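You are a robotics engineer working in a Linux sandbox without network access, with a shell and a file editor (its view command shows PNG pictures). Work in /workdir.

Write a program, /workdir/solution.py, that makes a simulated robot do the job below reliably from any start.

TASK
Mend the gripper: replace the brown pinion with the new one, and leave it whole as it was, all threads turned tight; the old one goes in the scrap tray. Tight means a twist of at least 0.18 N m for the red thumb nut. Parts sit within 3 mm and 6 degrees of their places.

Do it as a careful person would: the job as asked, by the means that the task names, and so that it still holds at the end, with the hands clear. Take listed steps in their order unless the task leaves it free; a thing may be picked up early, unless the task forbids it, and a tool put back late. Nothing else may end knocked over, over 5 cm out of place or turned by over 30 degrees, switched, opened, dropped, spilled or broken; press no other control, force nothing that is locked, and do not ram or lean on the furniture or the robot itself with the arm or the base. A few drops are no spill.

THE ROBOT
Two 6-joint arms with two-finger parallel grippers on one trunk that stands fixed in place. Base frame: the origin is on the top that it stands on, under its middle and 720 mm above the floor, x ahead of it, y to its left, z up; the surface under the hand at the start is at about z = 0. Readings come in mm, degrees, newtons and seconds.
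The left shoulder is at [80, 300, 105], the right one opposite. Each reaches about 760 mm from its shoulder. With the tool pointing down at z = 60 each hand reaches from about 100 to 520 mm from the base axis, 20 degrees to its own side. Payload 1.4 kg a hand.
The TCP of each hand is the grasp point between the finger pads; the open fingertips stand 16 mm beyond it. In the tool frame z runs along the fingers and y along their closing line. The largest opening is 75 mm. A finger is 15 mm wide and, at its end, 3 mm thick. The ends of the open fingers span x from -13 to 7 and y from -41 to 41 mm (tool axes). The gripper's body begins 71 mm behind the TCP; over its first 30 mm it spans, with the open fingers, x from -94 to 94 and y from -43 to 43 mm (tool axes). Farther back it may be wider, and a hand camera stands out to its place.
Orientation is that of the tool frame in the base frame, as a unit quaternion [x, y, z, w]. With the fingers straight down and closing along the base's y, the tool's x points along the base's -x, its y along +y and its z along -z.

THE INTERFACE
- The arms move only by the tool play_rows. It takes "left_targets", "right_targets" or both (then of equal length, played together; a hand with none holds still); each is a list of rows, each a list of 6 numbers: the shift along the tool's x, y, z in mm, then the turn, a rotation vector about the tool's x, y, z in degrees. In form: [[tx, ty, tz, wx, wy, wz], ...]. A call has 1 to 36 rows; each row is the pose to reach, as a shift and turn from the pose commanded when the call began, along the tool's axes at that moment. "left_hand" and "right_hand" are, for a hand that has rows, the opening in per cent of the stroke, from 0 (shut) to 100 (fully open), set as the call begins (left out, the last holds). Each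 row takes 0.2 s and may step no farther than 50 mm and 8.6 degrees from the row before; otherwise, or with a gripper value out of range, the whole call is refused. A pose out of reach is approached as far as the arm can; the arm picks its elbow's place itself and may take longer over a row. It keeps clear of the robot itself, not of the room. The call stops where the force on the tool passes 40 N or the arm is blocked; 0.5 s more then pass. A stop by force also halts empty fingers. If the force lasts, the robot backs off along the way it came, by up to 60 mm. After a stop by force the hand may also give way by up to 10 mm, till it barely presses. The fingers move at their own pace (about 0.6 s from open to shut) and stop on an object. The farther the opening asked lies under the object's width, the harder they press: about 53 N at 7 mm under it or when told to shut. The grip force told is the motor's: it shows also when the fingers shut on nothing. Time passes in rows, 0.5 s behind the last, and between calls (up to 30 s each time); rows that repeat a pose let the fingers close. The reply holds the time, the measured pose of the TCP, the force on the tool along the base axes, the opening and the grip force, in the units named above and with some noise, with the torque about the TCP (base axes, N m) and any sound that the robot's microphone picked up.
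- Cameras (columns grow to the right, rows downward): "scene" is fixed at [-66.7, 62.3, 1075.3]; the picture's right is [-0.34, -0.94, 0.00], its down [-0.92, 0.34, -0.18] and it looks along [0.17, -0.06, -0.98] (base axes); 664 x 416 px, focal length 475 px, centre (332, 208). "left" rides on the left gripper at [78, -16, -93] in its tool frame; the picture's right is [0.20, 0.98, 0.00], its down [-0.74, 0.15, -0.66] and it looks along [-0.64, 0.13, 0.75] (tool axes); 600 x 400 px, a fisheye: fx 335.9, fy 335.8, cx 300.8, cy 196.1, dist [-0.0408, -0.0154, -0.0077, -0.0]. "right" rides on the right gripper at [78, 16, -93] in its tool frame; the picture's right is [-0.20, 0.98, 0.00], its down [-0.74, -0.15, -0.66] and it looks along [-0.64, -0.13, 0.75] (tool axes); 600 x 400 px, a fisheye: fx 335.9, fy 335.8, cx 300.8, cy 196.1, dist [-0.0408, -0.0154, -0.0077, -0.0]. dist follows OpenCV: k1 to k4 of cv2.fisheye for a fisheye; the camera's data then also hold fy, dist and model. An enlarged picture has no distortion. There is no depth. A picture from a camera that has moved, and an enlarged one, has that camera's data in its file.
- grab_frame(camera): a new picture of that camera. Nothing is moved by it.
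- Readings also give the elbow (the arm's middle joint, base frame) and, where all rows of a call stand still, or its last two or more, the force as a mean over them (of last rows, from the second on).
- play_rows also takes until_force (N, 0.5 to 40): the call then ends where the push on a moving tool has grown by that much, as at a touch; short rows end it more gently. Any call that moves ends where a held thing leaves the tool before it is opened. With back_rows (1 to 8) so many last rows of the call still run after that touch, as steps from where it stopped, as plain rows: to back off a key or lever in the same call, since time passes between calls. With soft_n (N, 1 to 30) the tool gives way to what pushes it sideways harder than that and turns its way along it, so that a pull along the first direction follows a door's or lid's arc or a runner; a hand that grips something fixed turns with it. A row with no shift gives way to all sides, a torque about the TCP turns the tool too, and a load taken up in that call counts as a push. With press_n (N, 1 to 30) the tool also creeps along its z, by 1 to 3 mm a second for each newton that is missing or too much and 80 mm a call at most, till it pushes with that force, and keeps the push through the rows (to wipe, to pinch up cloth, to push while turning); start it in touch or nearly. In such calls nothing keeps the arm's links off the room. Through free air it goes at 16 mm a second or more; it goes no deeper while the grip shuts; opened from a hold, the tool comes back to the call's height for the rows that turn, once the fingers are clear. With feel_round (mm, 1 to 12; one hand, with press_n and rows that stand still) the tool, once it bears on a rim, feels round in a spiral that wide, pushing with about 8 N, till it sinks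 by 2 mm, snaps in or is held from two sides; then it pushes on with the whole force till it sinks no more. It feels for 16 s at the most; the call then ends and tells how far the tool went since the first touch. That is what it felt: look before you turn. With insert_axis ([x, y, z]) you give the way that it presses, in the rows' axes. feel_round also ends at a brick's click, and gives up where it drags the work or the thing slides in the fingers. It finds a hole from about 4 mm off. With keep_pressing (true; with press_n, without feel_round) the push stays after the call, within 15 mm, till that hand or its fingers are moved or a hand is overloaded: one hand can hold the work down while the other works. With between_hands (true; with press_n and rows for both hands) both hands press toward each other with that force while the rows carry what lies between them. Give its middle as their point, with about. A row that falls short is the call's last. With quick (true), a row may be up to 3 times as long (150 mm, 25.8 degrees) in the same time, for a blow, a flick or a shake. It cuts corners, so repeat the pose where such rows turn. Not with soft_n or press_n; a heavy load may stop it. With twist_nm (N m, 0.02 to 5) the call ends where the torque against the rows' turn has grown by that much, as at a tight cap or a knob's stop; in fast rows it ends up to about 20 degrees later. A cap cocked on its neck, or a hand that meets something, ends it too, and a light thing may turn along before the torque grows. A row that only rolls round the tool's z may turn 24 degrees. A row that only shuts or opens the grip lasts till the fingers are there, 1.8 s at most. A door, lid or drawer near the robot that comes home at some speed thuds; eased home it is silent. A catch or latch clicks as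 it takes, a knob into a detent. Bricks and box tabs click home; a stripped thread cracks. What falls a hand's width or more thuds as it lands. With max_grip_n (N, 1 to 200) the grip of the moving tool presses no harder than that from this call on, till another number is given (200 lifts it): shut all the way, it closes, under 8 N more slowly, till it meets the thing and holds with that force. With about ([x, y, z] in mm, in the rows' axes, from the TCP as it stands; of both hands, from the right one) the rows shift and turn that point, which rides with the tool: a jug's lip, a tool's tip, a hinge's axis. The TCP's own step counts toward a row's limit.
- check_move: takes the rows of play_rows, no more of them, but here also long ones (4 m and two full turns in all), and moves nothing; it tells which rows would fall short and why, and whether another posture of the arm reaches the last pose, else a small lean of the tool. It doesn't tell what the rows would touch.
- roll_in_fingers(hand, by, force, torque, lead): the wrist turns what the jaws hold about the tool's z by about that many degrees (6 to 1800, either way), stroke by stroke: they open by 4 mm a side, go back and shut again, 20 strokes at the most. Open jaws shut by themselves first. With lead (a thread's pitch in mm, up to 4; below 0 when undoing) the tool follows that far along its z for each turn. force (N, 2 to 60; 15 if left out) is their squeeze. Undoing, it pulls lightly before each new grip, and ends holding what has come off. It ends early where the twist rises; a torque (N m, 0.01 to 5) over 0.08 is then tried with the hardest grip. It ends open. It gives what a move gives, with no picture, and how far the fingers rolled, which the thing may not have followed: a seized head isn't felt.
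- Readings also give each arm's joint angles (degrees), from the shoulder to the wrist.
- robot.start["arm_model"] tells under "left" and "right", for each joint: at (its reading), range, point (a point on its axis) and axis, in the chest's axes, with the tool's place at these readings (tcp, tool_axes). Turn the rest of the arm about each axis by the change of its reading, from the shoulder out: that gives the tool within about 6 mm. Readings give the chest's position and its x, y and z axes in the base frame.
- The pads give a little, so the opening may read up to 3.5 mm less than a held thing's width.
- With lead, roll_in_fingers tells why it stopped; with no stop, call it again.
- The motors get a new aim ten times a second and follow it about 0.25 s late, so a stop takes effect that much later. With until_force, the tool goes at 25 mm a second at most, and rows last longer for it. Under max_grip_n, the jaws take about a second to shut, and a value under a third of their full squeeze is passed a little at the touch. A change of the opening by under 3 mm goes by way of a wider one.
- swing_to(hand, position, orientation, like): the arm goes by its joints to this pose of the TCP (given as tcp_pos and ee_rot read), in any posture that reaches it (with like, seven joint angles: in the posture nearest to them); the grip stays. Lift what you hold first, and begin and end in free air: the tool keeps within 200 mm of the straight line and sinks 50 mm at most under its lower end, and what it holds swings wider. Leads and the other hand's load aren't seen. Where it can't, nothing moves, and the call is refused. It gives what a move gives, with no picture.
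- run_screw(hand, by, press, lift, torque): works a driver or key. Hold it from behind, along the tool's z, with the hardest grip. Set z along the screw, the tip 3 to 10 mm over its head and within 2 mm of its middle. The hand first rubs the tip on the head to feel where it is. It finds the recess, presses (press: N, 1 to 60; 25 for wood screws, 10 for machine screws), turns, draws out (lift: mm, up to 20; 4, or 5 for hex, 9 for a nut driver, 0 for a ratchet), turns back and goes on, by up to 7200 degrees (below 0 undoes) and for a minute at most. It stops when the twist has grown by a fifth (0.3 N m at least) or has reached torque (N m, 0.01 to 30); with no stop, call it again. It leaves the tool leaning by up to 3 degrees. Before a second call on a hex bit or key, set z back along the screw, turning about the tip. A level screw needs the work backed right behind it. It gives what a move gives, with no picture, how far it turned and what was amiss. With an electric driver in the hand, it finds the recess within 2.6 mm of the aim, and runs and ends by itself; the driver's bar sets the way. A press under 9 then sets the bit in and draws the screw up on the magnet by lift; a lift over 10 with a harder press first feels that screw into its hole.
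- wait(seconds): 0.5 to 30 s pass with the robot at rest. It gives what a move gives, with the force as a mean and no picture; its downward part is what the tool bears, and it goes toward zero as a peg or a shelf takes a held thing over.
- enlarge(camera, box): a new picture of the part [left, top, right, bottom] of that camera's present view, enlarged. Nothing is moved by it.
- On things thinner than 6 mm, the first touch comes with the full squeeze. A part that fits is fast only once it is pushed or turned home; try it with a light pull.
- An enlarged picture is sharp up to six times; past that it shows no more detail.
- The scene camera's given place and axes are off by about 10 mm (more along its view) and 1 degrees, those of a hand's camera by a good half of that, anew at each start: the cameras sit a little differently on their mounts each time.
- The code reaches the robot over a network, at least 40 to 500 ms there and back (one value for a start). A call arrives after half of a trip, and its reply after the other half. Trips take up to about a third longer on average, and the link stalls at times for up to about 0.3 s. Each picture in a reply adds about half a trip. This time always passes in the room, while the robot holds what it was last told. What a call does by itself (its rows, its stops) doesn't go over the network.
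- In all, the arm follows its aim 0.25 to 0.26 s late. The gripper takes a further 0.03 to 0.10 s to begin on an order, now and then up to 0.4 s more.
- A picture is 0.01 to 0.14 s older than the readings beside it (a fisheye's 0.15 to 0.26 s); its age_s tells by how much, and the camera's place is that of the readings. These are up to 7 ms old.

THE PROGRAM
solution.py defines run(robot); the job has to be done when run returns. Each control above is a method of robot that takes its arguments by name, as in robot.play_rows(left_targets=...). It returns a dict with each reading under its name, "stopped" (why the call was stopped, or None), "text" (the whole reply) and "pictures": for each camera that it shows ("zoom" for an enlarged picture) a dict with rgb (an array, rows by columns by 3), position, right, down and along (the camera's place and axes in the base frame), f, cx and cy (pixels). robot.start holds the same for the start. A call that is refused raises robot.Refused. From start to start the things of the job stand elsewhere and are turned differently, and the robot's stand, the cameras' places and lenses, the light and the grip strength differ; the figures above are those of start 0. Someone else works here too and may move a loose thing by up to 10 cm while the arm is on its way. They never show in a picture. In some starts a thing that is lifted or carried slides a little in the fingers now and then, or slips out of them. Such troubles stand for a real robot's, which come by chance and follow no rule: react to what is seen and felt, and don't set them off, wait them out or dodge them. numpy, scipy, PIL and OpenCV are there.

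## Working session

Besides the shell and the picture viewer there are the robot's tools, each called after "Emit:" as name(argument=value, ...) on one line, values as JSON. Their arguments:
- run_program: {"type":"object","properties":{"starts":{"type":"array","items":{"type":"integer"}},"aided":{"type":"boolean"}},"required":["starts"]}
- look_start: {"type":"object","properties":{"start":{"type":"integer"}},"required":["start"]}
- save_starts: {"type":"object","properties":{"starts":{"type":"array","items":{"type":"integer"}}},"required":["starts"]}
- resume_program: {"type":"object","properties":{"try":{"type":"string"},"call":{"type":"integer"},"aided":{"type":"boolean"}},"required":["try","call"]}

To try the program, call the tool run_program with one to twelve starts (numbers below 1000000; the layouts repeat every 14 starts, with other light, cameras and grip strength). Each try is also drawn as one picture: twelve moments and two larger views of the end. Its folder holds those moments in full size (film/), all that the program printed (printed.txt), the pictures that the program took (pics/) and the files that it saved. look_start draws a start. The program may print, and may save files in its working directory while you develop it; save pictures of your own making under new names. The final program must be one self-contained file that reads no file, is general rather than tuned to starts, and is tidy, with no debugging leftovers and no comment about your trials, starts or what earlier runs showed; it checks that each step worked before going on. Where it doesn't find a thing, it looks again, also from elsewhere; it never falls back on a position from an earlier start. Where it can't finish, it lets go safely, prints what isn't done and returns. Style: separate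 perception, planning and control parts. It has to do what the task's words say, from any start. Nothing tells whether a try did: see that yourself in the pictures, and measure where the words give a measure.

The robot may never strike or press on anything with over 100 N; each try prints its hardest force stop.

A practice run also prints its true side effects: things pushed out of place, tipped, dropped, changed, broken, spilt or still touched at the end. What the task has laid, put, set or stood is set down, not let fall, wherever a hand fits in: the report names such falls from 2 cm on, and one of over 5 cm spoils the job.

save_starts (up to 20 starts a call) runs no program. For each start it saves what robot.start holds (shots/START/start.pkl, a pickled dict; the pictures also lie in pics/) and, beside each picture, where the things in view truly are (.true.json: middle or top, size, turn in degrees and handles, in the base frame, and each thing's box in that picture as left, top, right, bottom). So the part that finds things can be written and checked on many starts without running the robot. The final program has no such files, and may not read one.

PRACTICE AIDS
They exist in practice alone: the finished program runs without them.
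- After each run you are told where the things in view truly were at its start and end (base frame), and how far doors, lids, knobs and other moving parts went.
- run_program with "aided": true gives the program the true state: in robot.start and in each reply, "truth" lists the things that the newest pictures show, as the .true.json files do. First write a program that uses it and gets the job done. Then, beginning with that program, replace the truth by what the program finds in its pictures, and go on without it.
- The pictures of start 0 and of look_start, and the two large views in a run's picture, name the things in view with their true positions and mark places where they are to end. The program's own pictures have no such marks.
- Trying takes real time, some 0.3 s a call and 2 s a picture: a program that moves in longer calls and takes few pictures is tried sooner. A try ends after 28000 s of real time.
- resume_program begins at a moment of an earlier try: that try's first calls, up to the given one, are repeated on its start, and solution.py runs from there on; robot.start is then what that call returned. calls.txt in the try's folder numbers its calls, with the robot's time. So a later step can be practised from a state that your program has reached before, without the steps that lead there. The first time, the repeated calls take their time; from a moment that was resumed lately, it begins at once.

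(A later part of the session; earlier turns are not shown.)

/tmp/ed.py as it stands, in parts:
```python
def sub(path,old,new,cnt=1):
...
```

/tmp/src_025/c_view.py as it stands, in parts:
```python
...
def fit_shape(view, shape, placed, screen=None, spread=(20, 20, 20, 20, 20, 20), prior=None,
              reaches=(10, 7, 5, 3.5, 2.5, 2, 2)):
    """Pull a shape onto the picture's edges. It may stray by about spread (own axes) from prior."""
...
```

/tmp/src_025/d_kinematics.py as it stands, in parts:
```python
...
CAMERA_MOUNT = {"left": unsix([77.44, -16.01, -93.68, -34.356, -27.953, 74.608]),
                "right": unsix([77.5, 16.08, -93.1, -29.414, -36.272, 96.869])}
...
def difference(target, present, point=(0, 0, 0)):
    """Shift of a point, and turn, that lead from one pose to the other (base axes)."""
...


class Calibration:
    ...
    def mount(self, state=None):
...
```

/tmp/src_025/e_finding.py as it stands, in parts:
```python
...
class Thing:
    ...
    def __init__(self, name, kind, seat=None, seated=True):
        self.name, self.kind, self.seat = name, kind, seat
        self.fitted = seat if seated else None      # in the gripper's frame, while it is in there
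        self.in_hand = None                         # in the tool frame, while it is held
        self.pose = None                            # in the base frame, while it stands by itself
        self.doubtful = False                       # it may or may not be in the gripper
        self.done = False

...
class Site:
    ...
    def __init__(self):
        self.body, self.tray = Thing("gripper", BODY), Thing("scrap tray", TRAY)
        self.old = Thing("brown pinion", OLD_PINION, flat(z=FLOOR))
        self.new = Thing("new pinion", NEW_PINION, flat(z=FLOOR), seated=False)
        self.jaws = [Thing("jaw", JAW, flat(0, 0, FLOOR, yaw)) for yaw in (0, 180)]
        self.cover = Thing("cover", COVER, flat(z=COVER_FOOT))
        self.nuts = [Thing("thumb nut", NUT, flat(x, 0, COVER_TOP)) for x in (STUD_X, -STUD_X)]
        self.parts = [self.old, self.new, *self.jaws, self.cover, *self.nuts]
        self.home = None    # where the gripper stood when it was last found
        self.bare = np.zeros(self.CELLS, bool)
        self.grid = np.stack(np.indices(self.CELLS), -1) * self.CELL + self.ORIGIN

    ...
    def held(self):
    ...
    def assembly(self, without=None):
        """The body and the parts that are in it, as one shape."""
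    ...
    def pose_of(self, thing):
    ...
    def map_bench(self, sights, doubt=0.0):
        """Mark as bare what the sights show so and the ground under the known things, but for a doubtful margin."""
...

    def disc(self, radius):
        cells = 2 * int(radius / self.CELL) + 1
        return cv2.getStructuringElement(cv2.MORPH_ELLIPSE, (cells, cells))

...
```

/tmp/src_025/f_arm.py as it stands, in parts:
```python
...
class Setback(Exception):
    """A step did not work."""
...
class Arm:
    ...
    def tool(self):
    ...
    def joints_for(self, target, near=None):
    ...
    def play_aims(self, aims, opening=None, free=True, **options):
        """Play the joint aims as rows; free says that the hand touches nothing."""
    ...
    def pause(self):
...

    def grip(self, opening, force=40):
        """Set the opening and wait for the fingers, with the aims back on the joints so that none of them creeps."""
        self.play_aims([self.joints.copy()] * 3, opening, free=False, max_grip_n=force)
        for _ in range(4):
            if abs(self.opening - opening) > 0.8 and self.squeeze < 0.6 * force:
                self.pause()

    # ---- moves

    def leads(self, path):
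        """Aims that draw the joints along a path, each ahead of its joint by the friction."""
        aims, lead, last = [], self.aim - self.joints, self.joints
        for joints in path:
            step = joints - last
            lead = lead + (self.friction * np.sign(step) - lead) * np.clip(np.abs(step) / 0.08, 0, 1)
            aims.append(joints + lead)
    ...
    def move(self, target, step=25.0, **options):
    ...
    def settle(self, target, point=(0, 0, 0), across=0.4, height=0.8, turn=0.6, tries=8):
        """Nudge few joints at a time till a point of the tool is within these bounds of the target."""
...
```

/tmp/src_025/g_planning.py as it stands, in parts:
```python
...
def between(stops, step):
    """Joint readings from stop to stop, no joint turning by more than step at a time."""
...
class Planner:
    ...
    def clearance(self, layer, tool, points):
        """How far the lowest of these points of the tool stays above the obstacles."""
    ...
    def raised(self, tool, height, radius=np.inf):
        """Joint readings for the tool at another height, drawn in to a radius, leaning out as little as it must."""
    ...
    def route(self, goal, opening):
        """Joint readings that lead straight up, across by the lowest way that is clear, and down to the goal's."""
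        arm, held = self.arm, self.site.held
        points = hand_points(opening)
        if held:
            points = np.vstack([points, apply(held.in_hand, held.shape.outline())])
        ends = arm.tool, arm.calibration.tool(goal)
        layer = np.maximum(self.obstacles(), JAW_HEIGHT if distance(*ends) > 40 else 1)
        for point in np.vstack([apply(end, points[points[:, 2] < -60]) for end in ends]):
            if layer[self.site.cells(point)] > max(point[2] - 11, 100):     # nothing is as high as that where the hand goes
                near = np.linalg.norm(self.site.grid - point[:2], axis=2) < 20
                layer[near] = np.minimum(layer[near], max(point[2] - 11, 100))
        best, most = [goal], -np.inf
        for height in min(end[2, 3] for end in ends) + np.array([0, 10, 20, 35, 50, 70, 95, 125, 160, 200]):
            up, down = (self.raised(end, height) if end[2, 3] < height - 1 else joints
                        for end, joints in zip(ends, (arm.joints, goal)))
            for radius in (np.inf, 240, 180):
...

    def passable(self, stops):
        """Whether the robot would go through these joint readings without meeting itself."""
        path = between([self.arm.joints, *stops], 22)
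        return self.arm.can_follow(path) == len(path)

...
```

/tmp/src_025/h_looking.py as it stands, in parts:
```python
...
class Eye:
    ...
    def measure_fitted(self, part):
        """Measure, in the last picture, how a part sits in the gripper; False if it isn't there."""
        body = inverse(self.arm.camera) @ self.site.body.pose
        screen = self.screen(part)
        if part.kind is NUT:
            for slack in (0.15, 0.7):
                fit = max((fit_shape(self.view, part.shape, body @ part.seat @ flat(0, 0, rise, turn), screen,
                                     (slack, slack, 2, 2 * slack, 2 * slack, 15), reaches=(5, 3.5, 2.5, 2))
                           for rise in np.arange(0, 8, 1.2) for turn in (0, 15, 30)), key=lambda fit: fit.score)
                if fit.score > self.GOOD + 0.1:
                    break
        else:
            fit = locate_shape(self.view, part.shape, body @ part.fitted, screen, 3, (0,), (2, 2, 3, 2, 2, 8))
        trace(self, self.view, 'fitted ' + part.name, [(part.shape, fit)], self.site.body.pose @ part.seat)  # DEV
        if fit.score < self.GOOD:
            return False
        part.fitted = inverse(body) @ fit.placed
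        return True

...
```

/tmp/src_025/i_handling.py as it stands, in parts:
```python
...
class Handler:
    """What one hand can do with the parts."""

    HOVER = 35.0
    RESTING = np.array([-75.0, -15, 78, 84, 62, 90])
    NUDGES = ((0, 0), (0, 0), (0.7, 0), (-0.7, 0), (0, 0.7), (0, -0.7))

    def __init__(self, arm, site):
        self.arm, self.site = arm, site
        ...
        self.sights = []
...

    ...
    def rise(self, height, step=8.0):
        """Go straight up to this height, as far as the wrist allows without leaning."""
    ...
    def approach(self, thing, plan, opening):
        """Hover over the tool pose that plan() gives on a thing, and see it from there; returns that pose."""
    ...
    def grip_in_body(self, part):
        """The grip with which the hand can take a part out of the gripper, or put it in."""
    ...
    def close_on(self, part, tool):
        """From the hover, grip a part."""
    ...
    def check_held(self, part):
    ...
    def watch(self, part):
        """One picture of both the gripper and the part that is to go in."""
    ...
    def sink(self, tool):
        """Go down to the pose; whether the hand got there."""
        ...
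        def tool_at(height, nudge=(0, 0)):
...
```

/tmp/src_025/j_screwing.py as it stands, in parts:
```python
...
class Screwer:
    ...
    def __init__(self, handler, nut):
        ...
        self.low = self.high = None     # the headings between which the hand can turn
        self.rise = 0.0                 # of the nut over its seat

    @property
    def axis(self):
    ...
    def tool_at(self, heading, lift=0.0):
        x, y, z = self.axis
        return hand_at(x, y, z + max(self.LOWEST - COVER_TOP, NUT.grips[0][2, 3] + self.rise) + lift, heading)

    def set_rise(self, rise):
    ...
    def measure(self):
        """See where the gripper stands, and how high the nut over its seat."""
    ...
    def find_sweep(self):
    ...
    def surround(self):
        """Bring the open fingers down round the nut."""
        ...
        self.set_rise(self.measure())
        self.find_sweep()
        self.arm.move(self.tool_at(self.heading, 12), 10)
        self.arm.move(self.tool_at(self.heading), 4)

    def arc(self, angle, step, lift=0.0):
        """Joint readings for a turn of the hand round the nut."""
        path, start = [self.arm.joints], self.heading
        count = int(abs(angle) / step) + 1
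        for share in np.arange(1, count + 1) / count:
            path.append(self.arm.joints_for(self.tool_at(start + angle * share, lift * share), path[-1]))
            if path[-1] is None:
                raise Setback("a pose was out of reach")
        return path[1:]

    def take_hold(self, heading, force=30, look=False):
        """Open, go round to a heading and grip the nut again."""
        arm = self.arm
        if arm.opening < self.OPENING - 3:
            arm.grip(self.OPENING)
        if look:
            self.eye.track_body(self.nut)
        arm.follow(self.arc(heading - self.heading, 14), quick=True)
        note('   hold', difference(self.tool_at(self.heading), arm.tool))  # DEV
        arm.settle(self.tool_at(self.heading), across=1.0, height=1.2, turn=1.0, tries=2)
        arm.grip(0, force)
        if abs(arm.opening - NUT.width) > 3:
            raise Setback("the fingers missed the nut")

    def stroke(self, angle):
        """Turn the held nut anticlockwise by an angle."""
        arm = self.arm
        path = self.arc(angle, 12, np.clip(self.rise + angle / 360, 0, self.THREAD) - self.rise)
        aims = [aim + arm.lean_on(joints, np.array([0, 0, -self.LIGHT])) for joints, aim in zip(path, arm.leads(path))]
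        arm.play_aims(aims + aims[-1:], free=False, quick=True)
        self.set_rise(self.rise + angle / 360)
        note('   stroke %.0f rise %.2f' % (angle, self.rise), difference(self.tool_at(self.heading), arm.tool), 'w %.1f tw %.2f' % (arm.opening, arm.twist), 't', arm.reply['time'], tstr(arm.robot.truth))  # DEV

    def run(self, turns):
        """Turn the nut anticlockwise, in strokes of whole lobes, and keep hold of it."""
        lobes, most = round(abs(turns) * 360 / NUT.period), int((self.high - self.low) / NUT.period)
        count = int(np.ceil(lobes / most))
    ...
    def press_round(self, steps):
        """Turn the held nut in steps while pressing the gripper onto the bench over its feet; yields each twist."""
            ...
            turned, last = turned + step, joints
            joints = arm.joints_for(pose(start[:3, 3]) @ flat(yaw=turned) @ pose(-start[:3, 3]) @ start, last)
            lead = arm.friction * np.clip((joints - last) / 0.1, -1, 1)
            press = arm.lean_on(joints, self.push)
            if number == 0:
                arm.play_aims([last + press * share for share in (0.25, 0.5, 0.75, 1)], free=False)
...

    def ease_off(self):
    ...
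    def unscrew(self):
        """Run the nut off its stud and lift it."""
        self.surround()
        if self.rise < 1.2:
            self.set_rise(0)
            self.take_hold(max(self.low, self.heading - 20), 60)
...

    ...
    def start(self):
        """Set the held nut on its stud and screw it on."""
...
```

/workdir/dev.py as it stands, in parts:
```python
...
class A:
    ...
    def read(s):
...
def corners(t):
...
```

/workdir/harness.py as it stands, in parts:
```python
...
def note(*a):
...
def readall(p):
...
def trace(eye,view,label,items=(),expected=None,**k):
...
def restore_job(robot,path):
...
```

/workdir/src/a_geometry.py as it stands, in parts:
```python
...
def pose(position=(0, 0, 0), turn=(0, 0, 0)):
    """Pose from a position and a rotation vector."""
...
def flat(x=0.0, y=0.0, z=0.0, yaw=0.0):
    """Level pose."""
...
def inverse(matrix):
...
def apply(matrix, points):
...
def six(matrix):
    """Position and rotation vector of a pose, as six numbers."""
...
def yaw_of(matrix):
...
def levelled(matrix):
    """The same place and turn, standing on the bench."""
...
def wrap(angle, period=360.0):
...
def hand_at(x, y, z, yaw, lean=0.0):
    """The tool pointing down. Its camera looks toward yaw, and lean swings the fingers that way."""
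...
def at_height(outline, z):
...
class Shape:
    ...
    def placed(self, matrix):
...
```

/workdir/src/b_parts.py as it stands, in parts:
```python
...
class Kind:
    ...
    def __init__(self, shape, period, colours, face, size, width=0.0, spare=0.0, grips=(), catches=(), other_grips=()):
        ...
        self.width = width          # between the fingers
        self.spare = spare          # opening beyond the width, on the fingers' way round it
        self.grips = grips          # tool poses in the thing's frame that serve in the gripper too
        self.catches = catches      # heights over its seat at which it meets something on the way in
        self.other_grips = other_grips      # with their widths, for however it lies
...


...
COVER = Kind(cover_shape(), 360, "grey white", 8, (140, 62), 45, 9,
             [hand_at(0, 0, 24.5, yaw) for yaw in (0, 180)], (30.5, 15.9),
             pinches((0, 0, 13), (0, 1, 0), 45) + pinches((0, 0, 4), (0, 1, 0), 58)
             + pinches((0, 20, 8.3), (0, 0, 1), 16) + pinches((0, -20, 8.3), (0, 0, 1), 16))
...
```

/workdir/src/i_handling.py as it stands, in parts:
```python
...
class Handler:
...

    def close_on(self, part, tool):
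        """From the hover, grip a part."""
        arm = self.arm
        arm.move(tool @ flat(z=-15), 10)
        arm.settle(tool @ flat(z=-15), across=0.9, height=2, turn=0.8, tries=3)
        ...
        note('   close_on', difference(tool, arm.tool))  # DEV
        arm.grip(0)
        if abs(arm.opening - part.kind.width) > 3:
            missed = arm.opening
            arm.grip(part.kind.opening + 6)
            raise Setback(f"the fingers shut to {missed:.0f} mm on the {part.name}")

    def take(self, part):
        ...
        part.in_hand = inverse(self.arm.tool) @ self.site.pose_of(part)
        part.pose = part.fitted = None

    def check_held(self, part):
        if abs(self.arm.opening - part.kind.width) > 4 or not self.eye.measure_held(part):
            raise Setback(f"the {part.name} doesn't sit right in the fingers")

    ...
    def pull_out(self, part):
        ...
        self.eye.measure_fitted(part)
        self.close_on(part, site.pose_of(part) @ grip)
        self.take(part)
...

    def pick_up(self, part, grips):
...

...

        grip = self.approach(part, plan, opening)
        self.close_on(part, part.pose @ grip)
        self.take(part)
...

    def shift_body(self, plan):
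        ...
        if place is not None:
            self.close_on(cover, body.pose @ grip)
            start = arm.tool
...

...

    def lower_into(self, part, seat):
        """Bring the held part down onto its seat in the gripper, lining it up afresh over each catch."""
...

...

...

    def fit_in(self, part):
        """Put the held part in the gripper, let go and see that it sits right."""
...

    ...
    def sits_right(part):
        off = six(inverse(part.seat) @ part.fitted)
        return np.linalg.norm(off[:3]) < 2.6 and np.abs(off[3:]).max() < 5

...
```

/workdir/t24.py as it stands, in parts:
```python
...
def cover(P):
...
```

View /workdir/start0/pics/000_scene.png

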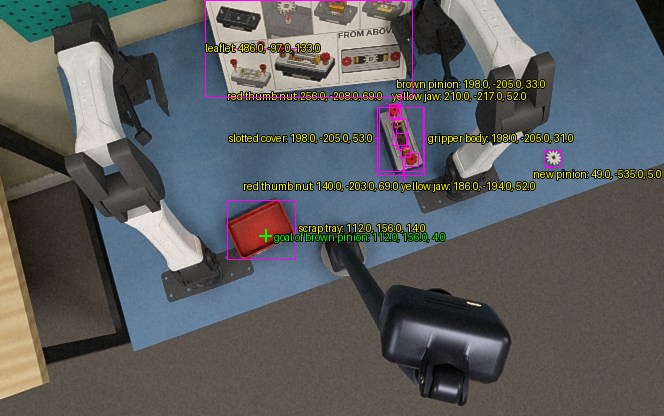

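```bash
cd /workdir && cat > /tmp/e1.py <<'EOF'
import sys; sys.path.insert(0,'/tmp')
from ed import *
sub('b_parts.py',"""        self.spare = spare          # opening beyond the width, on the fingers' way round it
""","""        self.spare = spare          # opening beyond the width, on the fingers' way round it
        self.opening = width + spare
""")
sub('e_finding.py',"""        self.pose = None                            # in the base frame, while it stands by itself
""","""        self.pose = None                            # in the base frame, while it stands by itself
        self.width = kind.width                     # between the fingers, as it was last gripped
""")
between('f_arm.py','    def grip(self','    # ---- moves','''    def grip(self, opening, force=40, expected=None):
        """Set the opening and wait for the fingers, with the aims back on the joints so that none of them creeps."""
        self.play_aims([self.joints.copy()] * 4, opening, free=False, max_grip_n=force)
        for _ in range(5):
            before = self.opening
            if abs(before - (expected or opening)) < 1.3:
                break
            self.pause()
            if abs(self.opening - before) < 0.3:
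                break

    def shut_on(self, width, force=40):
        """Shut the fingers; whether they hold something of about that width."""
        self.grip(0, force, width)
        return abs(self.opening - width) < 3.5

''')
# route
between('g_planning.py','        for point in np.vstack([apply(end','    def passable','''        best, least = [goal], np.inf
        for extra in (0, 10, 20, 35, 50, 70, 95, 125, 160, 200):
            height = min(end[2, 3] for end in ends) + extra
            up, down = (self.raised(end, height) if end[2, 3] < height - 1 else joints
                        for end, joints in zip(ends, (arm.joints, goal)))
            for radius in (np.inf, 240, 180):
                drawn = [self.raised(end, max(height, end[2, 3]), radius) for end in ends
                         if self.chain.radius(end[:3, 3]) > radius]
                stops = [up, *drawn, down]
                if any(joints is None for joints in stops):
                    continue
                rooms = np.array([self.clearance(layer, arm.calibration.tool(joints), points)
                                  for joints in [up] + between(stops, 3)])
                cost = (np.clip(10 - rooms, 0, 60) ** 2).sum() + 0.3 * extra
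                if cost < least:
                    best, least = stops[up is arm.joints:] + [goal] * (down is not goal), cost
                if rooms.min() > 10:
                    return best
        note('   route: least cost %.0f' % least)  # DEV
        return best

''')
# measure_fitted
sub('h_looking.py',"""(2, 2, 3, 2, 2, 8))
        trace(self, self.view, 'fitted '""","""(2, 2, 3, 2, 2, 8))
            off = six(inverse(body @ part.seat) @ fit.placed)
            if abs(off[2]) < 1.8 and np.abs(off[3:5]).max() < 3.5:     # it is down, which tells its depth better than the picture
                fit = fit_shape(self.view, part.shape, fit.placed, screen, (3, 3, 0.15, 0.4, 0.4, 8),
                                body @ part.seat @ flat(*off[:2], 0, off[5]), (2, 2))
        trace(self, self.view, 'fitted '""")
# handling
sub('i_handling.py','''    def close_on(self, part, tool):
        """From the hover, grip a part."""
        arm = self.arm
''','''    def close_on(self, part, tool, width):
        """From the hover, grip a part where it has that width."""
        arm, before = self.arm, self.arm.opening
''')
sub('i_handling.py','''        arm.grip(0)
        if abs(arm.opening - part.kind.width) > 3:
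            missed = arm.opening
            arm.grip(part.kind.opening + 6)
            raise Setback(f"the fingers shut to {missed:.0f} mm on the {part.name}")
''','''        if not arm.shut_on(width):
            missed = arm.opening
            arm.grip(before)
            raise Setback(f"the fingers shut to {missed:.0f} mm on the {part.name}")
''')
sub('i_handling.py','''        part.pose = part.fitted = None

''','''        part.pose, part.fitted, part.width = None, None, self.arm.opening

''')
sub('i_handling.py','abs(self.arm.opening - part.kind.width) > 4 or','abs(self.arm.opening - part.width) > 5 or')
sub('i_handling.py','self.close_on(part, site.pose_of(part) @ grip)','self.close_on(part, site.pose_of(part) @ grip, part.kind.width)')
sub('i_handling.py','self.close_on(part, part.pose @ grip)','self.close_on(part, part.pose @ grip, part.kind.width)')
sub('i_handling.py','self.close_on(cover, body.pose @ grip)','self.close_on(cover, body.pose @ grip, cover.kind.width)')
between('i_handling.py','    def lower_into(','    def fit_in','''    def over_seat(self, part, seat, height, nudge=(0, 0)):
        """The tool's pose that has the held part at a height over a seat in the gripper."""
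        return self.site.body.pose @ flat(*nudge, height) @ seat @ inverse(part.in_hand)

    def bring_over(self, part, seat, height):
        """Carry the held part to a height over a seat, after a look at the gripper past it."""
        arm, body = self.arm, self.site.body
        aside = (0, -62 * np.sign(CAMERA_MOUNT[arm.side][1, 3]) * (part.kind is COVER), 0)
        clear = max(height + 6, self.site.assembly().corners[:, 2].max() + 8 - seat[2, 3])
        self.approach(body, lambda: inverse(body.pose) @ self.over_seat(part, seat, clear - self.HOVER) @ pose(aside), None)
        self.check_held(part)
        arm.move(self.over_seat(part, seat, height))

    def line_up(self, part, tool):
        self.arm.settle(tool, part.in_hand[:3, 3], across=0.35, height=0.8, turn=0.45, tries=6)
        note('   settled', difference(tool, self.arm.tool, part.in_hand[:3, 3]))  # DEV

    def lower_into(self, part, seat):
        """Bring the held part down onto its seat in the gripper, lining it up afresh over each catch."""
        catches = part.kind.catches
        self.bring_over(part, seat, catches[0] + 12)
        for catch in catches:
            for nudge in self.NUDGES:
                self.arm.move(self.over_seat(part, seat, catch + 2), 3, free=catch == catches[0])
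                self.watch(part)
                self.line_up(part, self.over_seat(part, seat, catch + 1.5, nudge))
                if self.sink(self.over_seat(part, seat, catch - 4.5, nudge)) < 2.75:
                    break
            else:
                raise Setback(f"the {part.name} doesn't go in")
        for height in np.arange(catches[-1] - 7, 0, -4):
            self.sink(self.over_seat(part, seat, height))
        if self.sink(self.over_seat(part, seat, -2)) > 3.8:
            raise Setback(f"the {part.name} sticks on its way down")

''')
sub('i_handling.py',"return np.linalg.norm(off[:3]) < 2.6 and np.abs(off[3:]).max() < 5","return np.linalg.norm(off[:2]) < 2.6 and abs(off[2]) < 3 and np.abs(off[3:]).max() < 5")
sub('i_handling.py','''            arm.grip(0)
            if abs(arm.opening - held.kind.width) > 5:
''','''            arm.shut_on(held.width)
            if abs(arm.opening - held.width) > 5:
''')
EOF
python /tmp/e1.py; grep -h 'press -' runs/025_start14/log.txt | tail -32 | cut -c1-60; grep -h ' sink ' runs/025_start1[479]/log.txt | awk '{print $0}' | cut -c1-58 | head -60
```

```text
   press -43 twist 0.04 j6 lead 2.82 [ 3.9 -1.7 20.4] [0.21,
   press -55 twist 0.10 j6 lead 2.41 [ 4.  -1.6 20.1] [0.12,
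   press -67 twist 0.03 j6 lead 2.64 [ 5.  -2.2 22. ] [0.19,
   press -79 twist 0.05 j6 lead 2.22 [ 5.  -0.9 22.5] [0.07,
   press -91 twist 0.01 j6 lead 1.87 [ 4.  -0.3 20.8] [0.19,
   press -103 twist 0.05 j6 lead 1.88 [ 5.   0.1 22. ] [0.1,
   press -115 twist 0.04 j6 lead 1.44 [ 6.1 -0.3 24.4] [0.25
   press -127 twist -0.01 j6 lead 1.28 [ 8.1  0.9 23.7] [0.2
   press -139 twist -0.03 j6 lead 0.58 [ 8.2 -0.1 24.5] [0.2
   press -151 twist 0.07 j6 lead 0.58 [ 8.2  0.9 23.9] [0.06
   press -163 twist -0.02 j6 lead -0.01 [ 7.7  1.3 24.9] [0.
   press -175 twist -0.01 j6 lead -0.47 [ 9.   1.1 22.9] [0.
   press -4 twist 0.07 j6 lead 2.82 [ 5.8  0.3 20.4] [-0.26,
   press -7 twist 0.04 j6 lead 2.26 [ 6.8 -1.3 21.8] [-0.09,
   press -19 twist 0.08 j6 lead 3.30 [ 6.   0.4 20.6] [-0.3,
   press -31 twist 0.07 j6 lead 2.81 [ 6.4 -1.4 20.5] [0.05,
   press -43 twist 0.04 j6 lead 2.91 [ 5.7 -1.5 21.1] [0.09,
   press -55 twist 0.01 j6 lead 2.87 [ 5.7 -2.2 21.8] [0.24,
   press -67 twist 0.10 j6 lead 2.56 [ 3.8 -0.2 22.3] [-0.02
   press -79 twist 0.03 j6 lead 2.69 [ 5.4 -2.6 21.3] [0.25,
   press -91 twist 0.08 j6 lead 2.40 [ 4.5 -1.2 22.1] [-0.01
   press -103 twist 0.02 j6 lead 2.39 [ 6.6 -1.  21.6] [0.15
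   press -115 twist 0.02 j6 lead 2.10 [ 9.  -1.1 23.7] [0.33
   press -127 twist 0.03 j6 lead 1.76 [ 8.9  0.1 24.5] [0.09
   press -139 twist 0.07 j6 lead 1.61 [10.3  0.  23.9] [0.31
   press -151 twist 0.14 j6 lead 1.76 [ 9.   1.7 23.4] [0.17
   press -154 twist 0.14 j6 lead 1.90 [ 8.6 -0.1 23.7] [0.36
   press -158 twist 0.23 j6 lead 2.44 [ 7.8  0.3 24.3] [0.24
   press -162 twist 0.22 j6 lead 2.15 [ 9.   0.7 23.8] [0.22
   press -165 twist 0.28 j6 lead 2.44 [10.1  0.1 24.5] [0.22
   press -168 twist 0.34 j6 lead 2.58 [ 9.1 -0.1 23.4] [0.33
   press -172 twist 0.46 j6 lead 2.76 [ 8.6 -1.  22.8] [0.44
   sink [ 0.06  0.13  0.58  0.06 -0.06  0.09] [-1.2  0.3  
   sink [-0.28 -0.38  0.58 -0.09  0.11 -0.11] [0.6 0.6 1.9
   sink [-0.37 -0.36 -1.44 -0.    0.03 -0.03] [0.7 1.9 3.9
   sink [ 0.03 -0.13 -0.33  0.04  0.17  0.06] [ 1.4  1.1 -
   sink [-0.62  0.07 -1.32  0.    0.12 -0.14] [ 0.2 -0.5  
   sink [-0.69  0.04 -0.55  0.01  0.06 -0.1 ] [-0.3 -0.5  
   sink [-0.23 -0.11 -1.27  0.01  0.04  0.17] [ 0.5 -1.6  
   sink [ 0.01  0.04 -0.76  0.12 -0.03 -0.06] [0.7 0.3 1.8
   sink [ 0.08  0.47  0.76  0.29  0.06 -0.22] [-0.7  1.   
   sink [ 0.25  0.54  1.14  0.33  0.01 -0.14] [ 1.  -0.2  
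   sink [ 0.36  0.73 -1.35  0.32  0.03 -0.11] [1.5 1.7 4.6
   sink [ 0.05 -0.22  0.21 -0.19  0.08 -0.06] [ 0.1 -0.1  
   sink [-0.53 -0.12  0.08 -0.   -0.09 -0.1 ] [ 1.8 -0.3  
   sink [ 0.58  0.37 -0.53  0.08 -0.21  0.11] [2.3 0.3 0.2
   sink [ 0.25  0.25  0.77  0.04 -0.14  0.11] [-0.9 -0.7 -
   sink [ 0.33  0.34 -0.21 -0.   -0.05  0.1 ] [ 0.  -0.3  
   sink [ 0.09  0.11 -1.01  0.01 -0.02  0.03] [ 0.1 -0.9  
   sink [-0.4   0.41 -0.97 -0.17  0.19  0.3 ] [2.5 0.5 2.1
   sink [-0.11  0.4  -0.87 -0.07 -0.06  0.21] [ 0.  -0.5  
   sink [-0.26  0.52 -0.31 -0.08 -0.14  0.09] [ 2.1 -1.1  
   sink [-0.32  0.57 -1.37 -0.05 -0.07  0.08] [ 4.4 -0.5  
   sink [-0.7   0.36 -0.97  0.16 -0.03 -0.16] [ 0.6 -0.3  
   sink [-0.5   0.46 -0.25  0.03 -0.14 -0.02] [1.2 1.3 1.5
   sink [-0.73  0.23 -1.74  0.1   0.13 -0.11] [ 0.2 -0.4  
   sink [ 0.51 -0.45 -0.59  0.02 -0.02  0.06] [-0.2 -0.3  
   sink [ 0.44 -0.38  0.66 -0.08  0.01  0.15] [ 1.8 -1.   
   sink [ 0.35 -0.02  0.75 -0.04  0.04  0.12] [ 0.5 -0.2  
   sink [ 0.27 -0.15 -1.39 -0.11 -0.14  0.03] [-0.5  0.   
   sink [ 0.2  -0.02 -0.65  0.02  0.04  0.04] [ 0.9 -0.2  
   sink [-0.58  0.06 -1.07  0.21  0.19 -0.08] [ 1.9 -0.7  
   sink [-0.52  0.2  -1.48  0.05  0.03 -0.08] [0.3 0.8 1.7
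   sink [-0.57  0.03 -1.48  0.09  0.08 -0.09] [1.4 0.6 1.9
   sink [ 0.72 -0.25  0.31 -0.15 -0.3  -0.06] [ 0.5  0.6 -
   sink [ 0.23  0.49 -0.51  0.19 -0.13 -0.02] [0.  0.9 1.3
   sink [ 0.03  0.39 -0.76  0.14 -0.26 -0.08] [ 0.4 -0.4  
   sink [ 0.26  0.47 -0.81  0.12 -0.19  0.  ] [0.8 1.  0.2
   sink [ 0.17  0.25 -0.73  0.19  0.   -0.05] [-0.3  0.2  
   sink [0.39 0.18 0.08 0.2  0.08 0.01] [ 0.9 -0.1  0.4] b
   sink [-0.48  0.63 -0.59 -0.25  0.06 -0.08] [ 1.7 -1.5  
   sink [-0.5   0.68 -1.62 -0.22  0.08 -0.08] [ 4.1 -2.3  
   sink [-0.03 -0.61 -0.81  0.04 -0.05 -0.15] [2.2 0.4 3.2
   sink [ 0.1  -0.42 -1.68  0.    0.29 -0.1 ] [2.8 0.9 3. 
   sink [-1.47  1.25 -4.03  0.12  0.08  0.03] [ 1.8 -1.3  
   sink [-0.53  0.58 -0.82 -0.07  0.07 -0.03] [-0.4  0.3  
   sink [-0.66  0.65 -2.09 -0.06  0.09 -0.04] [ 0.2 -0.1  
   sink [-0.93  0.71 -1.91 -0.16 -0.08 -0.04] [0.4 0.2 1.5
   sink [ 0.16 -0.68  2.   -0.11  0.06 -0.21] [ 0.  -0.4  
   sink [ 0.23  0.34 -0.31  0.1   0.26  0.2 ] [ 0.8 -0.3  
   sink [0.46 0.25 0.1  0.15 0.26 0.08] [1.  0.2 2.1] body
   sink [ 0.27  0.3  -1.13  0.08  0.22  0.09] [-0.1  0.3  
   sink [-0.29 -0.26  0.58 -0.13 -0.03  0.07] [ 0.6 -1.2  
   sink [-0.4  -0.36 -0.95 -0.04 -0.13 -0.1 ] [ 2.5 -0.2  
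   sink [-0.48 -0.38 -1.4  -0.03 -0.01 -0.11] [3.  0.4 0.8
   sink [-0.5  -0.34 -1.84 -0.01 -0.1  -0.  ] [ 2.2 -0.6  
   sink [-0.35  0.78 -0.06  0.07  0.33 -0.07] [-0.3 -0.5  
   sink [ 0.38 -0.08  0.59 -0.04 -0.12 -0.26] [ 0.9 -0.6  
   sink [ 0.17 -0.2   0.52 -0.08 -0.06 -0.18] [ 0.2 -1.1  
   sink [ 0.24 -0.27  0.77 -0.1  -0.07 -0.18] [ 0.1  1.1 -
   sink [ 0.27 -0.28  0.79 -0.14 -0.13 -0.19] [ 0.2 -0.8  
   sink [-0.08  0.01 -1.17 -0.05 -0.01 -0.16] [ 0.6 -1.5  
```

```bash
cd /workdir && cat > /tmp/s1.py <<'EOF'
import re,glob,numpy as np
np.set_printoptions(precision=2,suppress=True,linewidth=200)
R=[]
for p in sorted(glob.glob('runs/025_*/log.txt')):
    L=open(p).read().split('\n');step=''
    for i,l in enumerate(L):
        if l.startswith('=='): step=l.split('|')[0].split('mem')[1][4:].strip()
        if l.startswith('   sink'):
            a=[np.array(x.split(),float) for x in re.findall(r'\[(.*?)\]',l)[:2]]
            last=not any(x.startswith('   sink') for x in L[i+1:i+2]) and 'track' in ''.join(L[i+1:i+3]) and 'held' not in ''.join(L[i+1:i+3])
            R.append((p[14:16],step,-a[0][2],a[1][2],last))
for step in sorted({r[1] for r in R}):
    for last in (False,True):
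        v=np.array([r[2] for r in R if r[1]==step and r[4]==last])
        if len(v): print(step,last,len(v),np.percentile(v,[0,5,25,50,75,90,95,99,100]))
print([ (r[0],r[1][-4:],round(r[2],1),r[3]) for r in R if r[2]>2 and not r[4] and 'nut' not in r[1]])
EOF
python /tmp/s1.py
```

```text
put in the cover False 61 [-1.68 -0.77 -0.22  0.16  0.73  1.63  5.07 13.73 15.4 ]
put in the cover True 11 [-0.08  0.26  0.66  1.01  1.14  1.2   2.03  2.69  2.86]
put in the jaw False 79 [-2.52 -1.14 -0.51  0.5   0.98  1.78  3.35  4.19  5.59]
put in the jaw True 24 [0.79 0.85 1.07 1.26 1.47 1.89 2.   2.71 2.91]
put in the new pinion False 37 [-1.34 -0.77 -0.11  0.39  4.33  5.35  5.61  5.83  5.85]
put in the new pinion True 12 [1.2  1.33 1.56 1.73 2.04 2.24 2.56 2.88 2.96]
put in the thumb nut False 72 [-0.4   0.1   1.06  2.42  3.57  4.02  4.28  4.54  4.67]
[('19', 'nion', np.float64(4.0), np.float64(5.7)), ('19', 'nion', np.float64(2.1), np.float64(1.9)), ('20', 'nion', np.float64(5.8), np.float64(7.1)), ('20', 'nion', np.float64(5.8), np.float64(7.8)), ('20', 'nion', np.float64(5.6), np.float64(7.1)), ('20', 'nion', np.float64(5.5), np.float64(6.3)), ('20', 'nion', np.float64(5.3), np.float64(6.1)), ('20', ' jaw', np.float64(5.6), np.float64(5.1)), ('21', 'nion', np.float64(4.8), np.float64(6.1)), ('22', 'nion', np.float64(4.3), np.float64(7.5)), ('22', 'over', np.float64(2.7), np.float64(1.7)), ('22', 'over', np.float64(5.1), np.float64(4.9)), ('22', 'over', np.float64(8.9), np.float64(8.5)), ('22', 'over', np.float64(12.6), np.float64(12.2)), ('22', 'over', np.float64(15.4), np.float64(15.1)), ('23', 'nion', np.float64(4.2), np.float64(6.7)), ('23', ' jaw', np.float64(3.2), np.float64(3.6)), ('23', ' jaw', np.float64(3.2), np.float64(6.7)), ('23', ' jaw', np.float64(3.3), np.float64(3.1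)), ('24', 'over', np.float64(2.4), np.float64(2.0)), ('25', 'nion', np.float64(4.7), np.float64(5.0)), ('25', 'nion', np.float64(4.6), np.float64(5.9)), ('25', 'nion', np.float64(4.4), np.float64(7.5)), ('25', 'nion', np.float64(4.1), np.float64(6.3)), ('25', ' jaw', np.float64(3.8), np.float64(5.0)), ('25', ' jaw', np.float64(3.4), np.float64(6.5)), ('25', ' jaw', np.float64(3.8), np.float64(7.1))]
```

```bash
cd /workdir && cat > /tmp/e2.py <<'EOF'
import sys; sys.path.insert(0,'/tmp')
from ed import *
between('i_handling.py','    def bring_over(','    def fit_in','''    def feel_stud(self, nut, seat, foot):
        """Set the held nut on its stud with the rim round its hole; the height of its foot there."""
        arm, catch = self.arm, nut.kind.catches[0]
        arm.shut_on(nut.width, 60)
        arm.move(self.over_seat(nut, seat, catch + 5), 3)
        self.watch(nut)
        aside = 5.3 * (inverse(self.site.body.pose) @ arm.tool)[:2, 1]
        arm.settle(self.over_seat(nut, seat, catch + 4, aside), foot, across=0.7, height=1, turn=0.8, tries=4)
        for height in np.arange(catch + 1, catch - 8, -1.3):
            if self.sink(self.over_seat(nut, seat, height, aside)) > 2.8:
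                return apply(arm.tool, foot)[2]
        raise Setback("the stud can't be felt")

    def correct_depth(self, part, seat, height):
        """One picture tells depth poorly: shift the held part along the line of sight to a height known by touch."""
        tool = self.arm.tool
        error = height - (inverse(self.site.body.pose @ seat) @ tool @ part.in_hand)[2, 3]
        sight = part.in_hand[:3, 3] - self.arm.calibration.mount()[:3, 3]
        part.in_hand = pose(sight * np.clip(error, -3, 3) / (tool[2, :3] @ sight)) @ part.in_hand
        note('   depth error %.2f' % error)  # DEV

    def pass_catch(self, part, seat, catch):
        """Line the held part up over something that it may catch on, and lower it past."""
        arm, foot, depth = self.arm, part.in_hand[:3, 3], min(catch + 2, 4.5)
        felt = self.feel_stud(part, seat, foot) if part.kind is NUT else None
        for nudge in self.NUDGES:
            if felt is None:
                arm.move(self.over_seat(part, seat, catch + 2), 3, free=catch == part.kind.catches[0])
            else:
                arm.move(pose((0, 0, felt + 2.5 - apply(arm.tool, foot)[2])) @ arm.tool, 1.5, free=False)
            self.watch(part)
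            if felt is not None:
                self.correct_depth(part, seat, catch + apply(arm.tool, foot)[2] - felt)
            arm.settle(self.over_seat(part, seat, catch + 1.5, nudge), part.in_hand[:3, 3],
                       across=0.35, height=0.8, turn=0.45, tries=6)
            note('   settled', difference(self.over_seat(part, seat, catch + 1.5, nudge), arm.tool, part.in_hand[:3, 3]))  # DEV
            sunk = depth - self.sink(self.over_seat(part, seat, catch - depth, nudge))
            note('   sunk %.2f' % sunk, 'felt %.2f' % (felt - apply(arm.tool, foot)[2]) if felt else '')  # DEV
            if sunk > 1.75 if felt is None else apply(arm.tool, foot)[2] < felt - 1.25:
                return
            felt = apply(arm.tool, foot)[2] if felt is None else felt
        raise Setback(f"the {part.name} doesn't go in")

    def lower_into(self, part, seat):
        """Carry the held part over its seat, look at the gripper past it, and bring it down."""
        arm, body, catches = self.arm, self.site.body, part.kind.catches
        aside = pose((0, -62 * np.sign(CAMERA_MOUNT[arm.side][1, 3]) * (part.kind is COVER), 0))
        clear = max(catches[0] + 18, self.site.assembly().corners[:, 2].max() + 8 - seat[2, 3])
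        self.approach(body, lambda: inverse(body.pose) @ self.over_seat(part, seat, clear - self.HOVER) @ aside, None)
        self.check_held(part)
        arm.move(self.over_seat(part, seat, catches[0] + 12))
        for catch in catches:
            self.pass_catch(part, seat, catch)
        for height in (*np.arange(catches[-1] - 7, 0, -4), -2):
            if self.sink(self.over_seat(part, seat, height)) > (6 if height > 0 else 3.8):
                raise Setback(f"the {part.name} sticks on its way down")

''')
sub('i_handling.py',"NUDGES = ((0, 0), (0, 0), (0.7, 0), (-0.7, 0), (0, 0.7), (0, -0.7))","NUDGES = ((0, 0), (0, 0), (0.8, 0), (-0.8, 0), (0, 0.8), (0, -0.8))")
f='j_screwing.py'
sub(f,"""        self.rise = 0.0                 # of the nut over its seat
""","""        self.rise = 0.0                 # of the nut over its seat
        self.offset = np.eye(4)         # of the hand from the nut's axis, while it holds the nut off centre
""")
sub(f,"""        return hand_at(x, y, z + max(self.LOWEST - COVER_TOP, NUT.grips[0][2, 3] + self.rise) + lift, heading)""",
"""        z += max(self.LOWEST - COVER_TOP, NUT.grips[0][2, 3] + self.rise)
        return hand_at(x, y, z + lift, heading) @ self.offset""")
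sub(f,"""            arm.grip(self.OPENING)
        if look:""","""            arm.grip(self.OPENING)
        self.offset = np.eye(4)
        if look:""")
sub(f,"""        arm.grip(0, force)
        if abs(arm.opening - NUT.width) > 3:
""","""        if not arm.shut_on(NUT.width, force):
""")
sub(f,"""            joints = arm.joints_for(pose(start[:3, 3]) @ flat(yaw=turned) @ pose(-start[:3, 3]) @ start, last)
""","""            joints = arm.joints_for(pose(start[:3, 3]) @ flat(yaw=turned) @ pose(-start[:3, 3]) @ start, last)
            if joints is None:
                raise Setback("a pose was out of reach")
""")
sub(f,"""        if self.rise < 1.2:
            self.set_rise(0)""","""        if self.rise < 3.5:
            self.set_rise(0)""")
between(f,"        self.find_sweep()\n        self.stroke(self.low - self.heading)",None,'''        self.find_sweep()
        self.offset = inverse(self.tool_at(self.heading)) @ self.arm.tool
        self.stroke(self.low - self.heading)
        self.screw_down(0.8)

    def resume(self):
        """Go on with a nut that is on its stud, at a height that is only seen."""
        self.surround()
        self.screw_down(2.5)

    def screw_down(self, sure):
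        """Run the nut down to where it is sure to be free still, and turn it tight; if it won't seat, take it off."""
        if self.rise > sure + 0.2:
            self.run(sure - self.rise)
        tight = self.tighten()
        self.arm.grip(self.OPENING + 4)
        self.handler.rise(self.LOWEST + 25, 5)
        self.handler.approach(self.site.body, lambda: self.nut.seat @ self.handler.grip_in_body(self.nut), None)
        self.nut.done = tight and self.measure() < 2.5
        if not self.nut.done:
            self.unscrew()

    def tighten(self):
        """Turn on step by step till the twist is reached, or stays high for long; whether that came about."""
        spare = max(self.high - self.low - 170, 0)
        first, last = self.high - 0.3 * spare, self.low + 0.7 * spare
        for _ in range(int(1700 / (first - last)) + 1):
            self.take_hold(first, 60, look=True)
            twists = [0.0] * 8

            def steps():
                while self.heading > last + 5:
                    yield -3.5 if max(twists[-2:]) > 0.13 or len(twists) < 10 else -12

            for twist in self.press_round(steps()):
                twists.append(twist)
                if (np.mean(twists[-3:]) >= self.TIGHT or min(twists[-2:]) > self.TIGHT + 0.02
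                        or min(twists[-8:]) > 0.2):
                    self.ease_off()
                    self.set_rise(0)
                    return True
            self.ease_off()
            self.set_rise(self.rise - (first - last) / 360)
        return False
''')
EOF
python /tmp/e2.py; python t26.py >/dev/null
```

```text
(no output)
```

View /tmp/m.png

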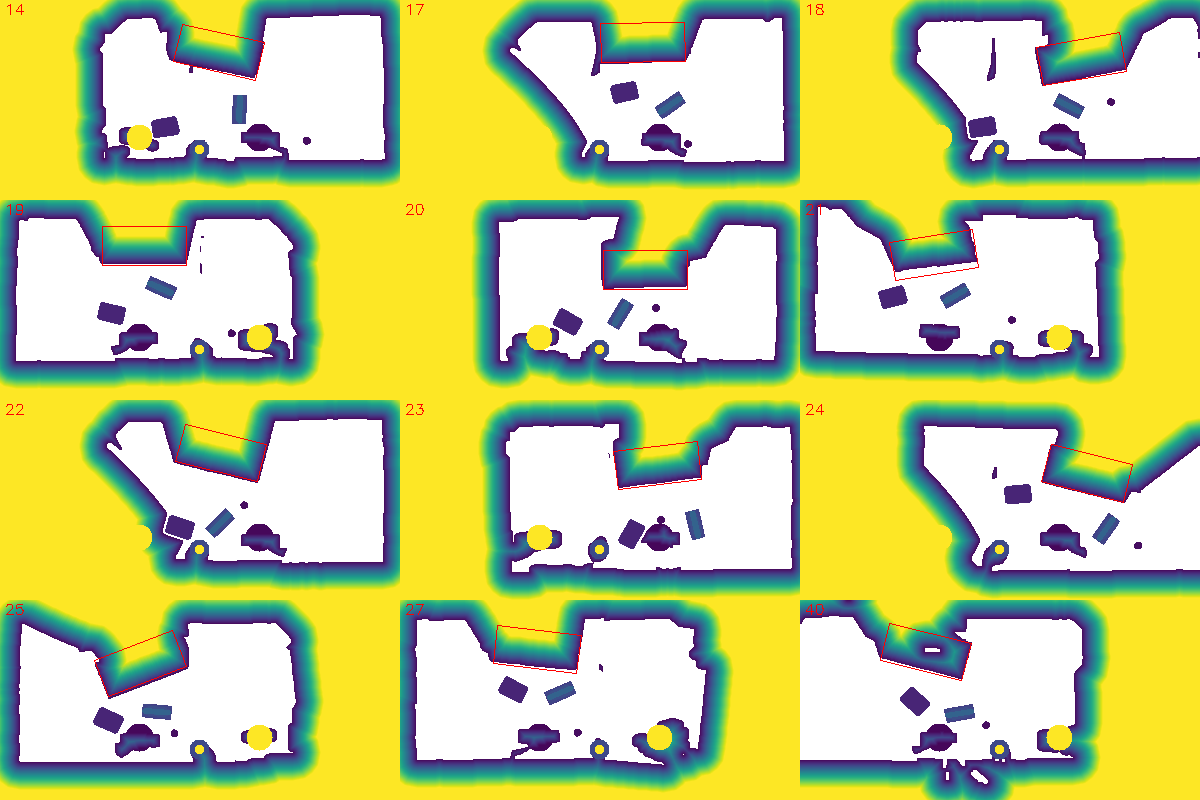

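```bash
cd /workdir && cat > /tmp/e3.py <<'EOF'
import sys; sys.path.insert(0,'/tmp')
from ed import *
f='e_finding.py'
sub(f,"""        self.bare = np.zeros(self.CELLS, bool)
""","""        self.leaflet = None
        self.bare = np.zeros(self.CELLS, bool)
""")
sub(f,"""    def disc(self, radius):""",'''    def find_leaflet(self):
        """Lay the leaflet's footprint in the notch that it leaves in the bare bench behind the gripper."""
        _, half, depth = *LEAFLET.corners.min(0)[:1], *LEAFLET.corners.max(0)[1::-1]
        offsets = at_height(np.stack(np.indices((131, 131)), -1).reshape(-1, 2) - 65, 0) * self.CELL
        near = (np.linalg.norm(self.grid - self.body.pose[:2, 3], axis=2) < 450) & (self.grid[..., 0] > 180)
        found = []
        for yaw in np.arange(-35, 35, 1.5):
            back, across = np.abs(apply(flat(-depth / 2) @ flat(yaw=-yaw), offsets) + (depth / 2, 0, 0)).T[:2]
            back = apply(flat(yaw=-yaw), offsets)[:, 0]
            before, beside = (-30 < back) & (back < 0) & (across < half), (0 < back) & (back < depth) & (across < half + 30)
            pattern = before + beside * np.where(across < half, -1, 0.3)
            scores = cv2.filter2D(self.bare.astype(np.float32), -1, pattern.reshape(131, 131), borderType=cv2.BORDER_CONSTANT)
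            cell = np.unravel_index(np.argmax(scores * near), self.CELLS)
            found.append((scores[cell] / before.sum(), *self.grid[cell], yaw))
        score, x, y, yaw = max(found)
        note('   leaflet %.2f' % score, x, y, yaw)  # DEV
        self.leaflet = LEAFLET.placed(flat(x, y, 0, yaw)) if score > 0.4 else None
        return score, flat(x, y, 0, yaw)  # DEV

    def disc(self, radius):''')
sub(f,"""        _, half, depth = *LEAFLET.corners.min(0)[:1], *LEAFLET.corners.max(0)[1::-1]
""","""        depth, half, _ = LEAFLET.corners.max(0)
""")
sub(f,"""            back, across = np.abs(apply(flat(-depth / 2) @ flat(yaw=-yaw), offsets) + (depth / 2, 0, 0)).T[:2]
            back = apply(flat(yaw=-yaw), offsets)[:, 0]
            before, beside = (-30 < back) & (back < 0) & (across < half), (0 < back) & (back < depth) & (across < half + 30)
            pattern = before + beside * np.where(across < half, -1, 0.3)
""","""            back, across, _ = apply(flat(yaw=-yaw), offsets).T
            within = np.abs(across) < half
            before = within & (-30 < back) & (back < 0)
            pattern = before + np.where(within, -1, 0.3) * ((0 < back) & (back < depth) & (np.abs(across) < half + 30))
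""")
EOF
python /tmp/e3.py; cat > t26.py <<'EOF'
from harness import *
from tools import *
import k_job,glob
R=type('R',(),{'start':{},'Refused':Exception})()
ims=[]
for run in sorted(glob.glob('runs/025_*')):
    n=sorted(int(p.split('/st')[-1][:-4]) for p in glob.glob(run+'/st*.pkl'))[1]
    job=restore_job(R,run[5:]+'/st%d.pkl'%n);s=job.site
    T=[t for _,_,_,r in readall(run+'/calls.pkl')[:60] for t in r.get('truth') or []]
    L=[t for t in T if t['name']=='leaflet'][0];B=[t for t in T if t['name']=='gripper body'][0]
    true=flat(*L['centre'][:2],0,L['yaw']+90)@flat(-96.5);tb=flat(*B['centre'][:2],0,B['yaw'])
    if abs(wrap(yaw_of(tb)-yaw_of(s.body.pose)))>90: tb=tb@flat(yaw=180)
    C=levelled(s.body.pose)@inverse(tb)
    s.bare[:]=False;s.map_bench(job.main.sights)
    t=time.time();sc,P=s.find_leaflet()
    print(run,'%.2f'%sc,six(inverse(C@true)@P)[[0,1,5]],'frame',(s.body.pose-tb)[:2,3],'%.1f'%yaw_of(C),'%.1fs'%(time.time()-t))
EOF
python t26.py
```

```text
runs/025_start14 1.02 [ 6.23 -0.14 -0.15] frame [3.46 4.56] 0.7 0.2s
runs/025_start17 1.02 [ 2.53 23.78  0.96] frame [-9.12 -2.12] 0.5 0.3s
runs/025_start18 1.07 [ 2.85 -6.45  1.29] frame [-0.2  3.1] 0.2 0.3s
runs/025_start19 0.99 [-1.02 -5.29 -0.15] frame [ 3.05 -1.  ] -0.3 0.3s
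runs/025_start20 1.09 [15.14  3.94  2.11] frame [-3.24 -3.36] -1.1 0.2s
runs/025_start21 1.03 [13.71 -3.04 -1.74] frame [23.91 -6.38] -0.3 0.2s
runs/025_start22 1.11 [  4.85 -10.73  -0.98] frame [-10.29   3.  ] 1.0 0.3s
runs/025_start23 1.08 [10.44 -0.7  -0.32] frame [ 2.3  -2.99] 0.3 0.3s
runs/025_start24 1.09 [ 0.56 -6.88  0.06] frame [-6.35 -3.36] -0.1 0.2s
runs/025_start25 1.10 [-0.05  1.69 -0.94] frame [-13.9   -2.01] 0.4 0.3s
runs/025_start27 1.07 [ 3.56 -4.69 -1.56] frame [11.39  1.48] 2.1 0.3s
runs/025_start40 0.96 [ 8.44  3.75 -1.09] frame [ 1.16 -2.34] -0.4 0.3s
```

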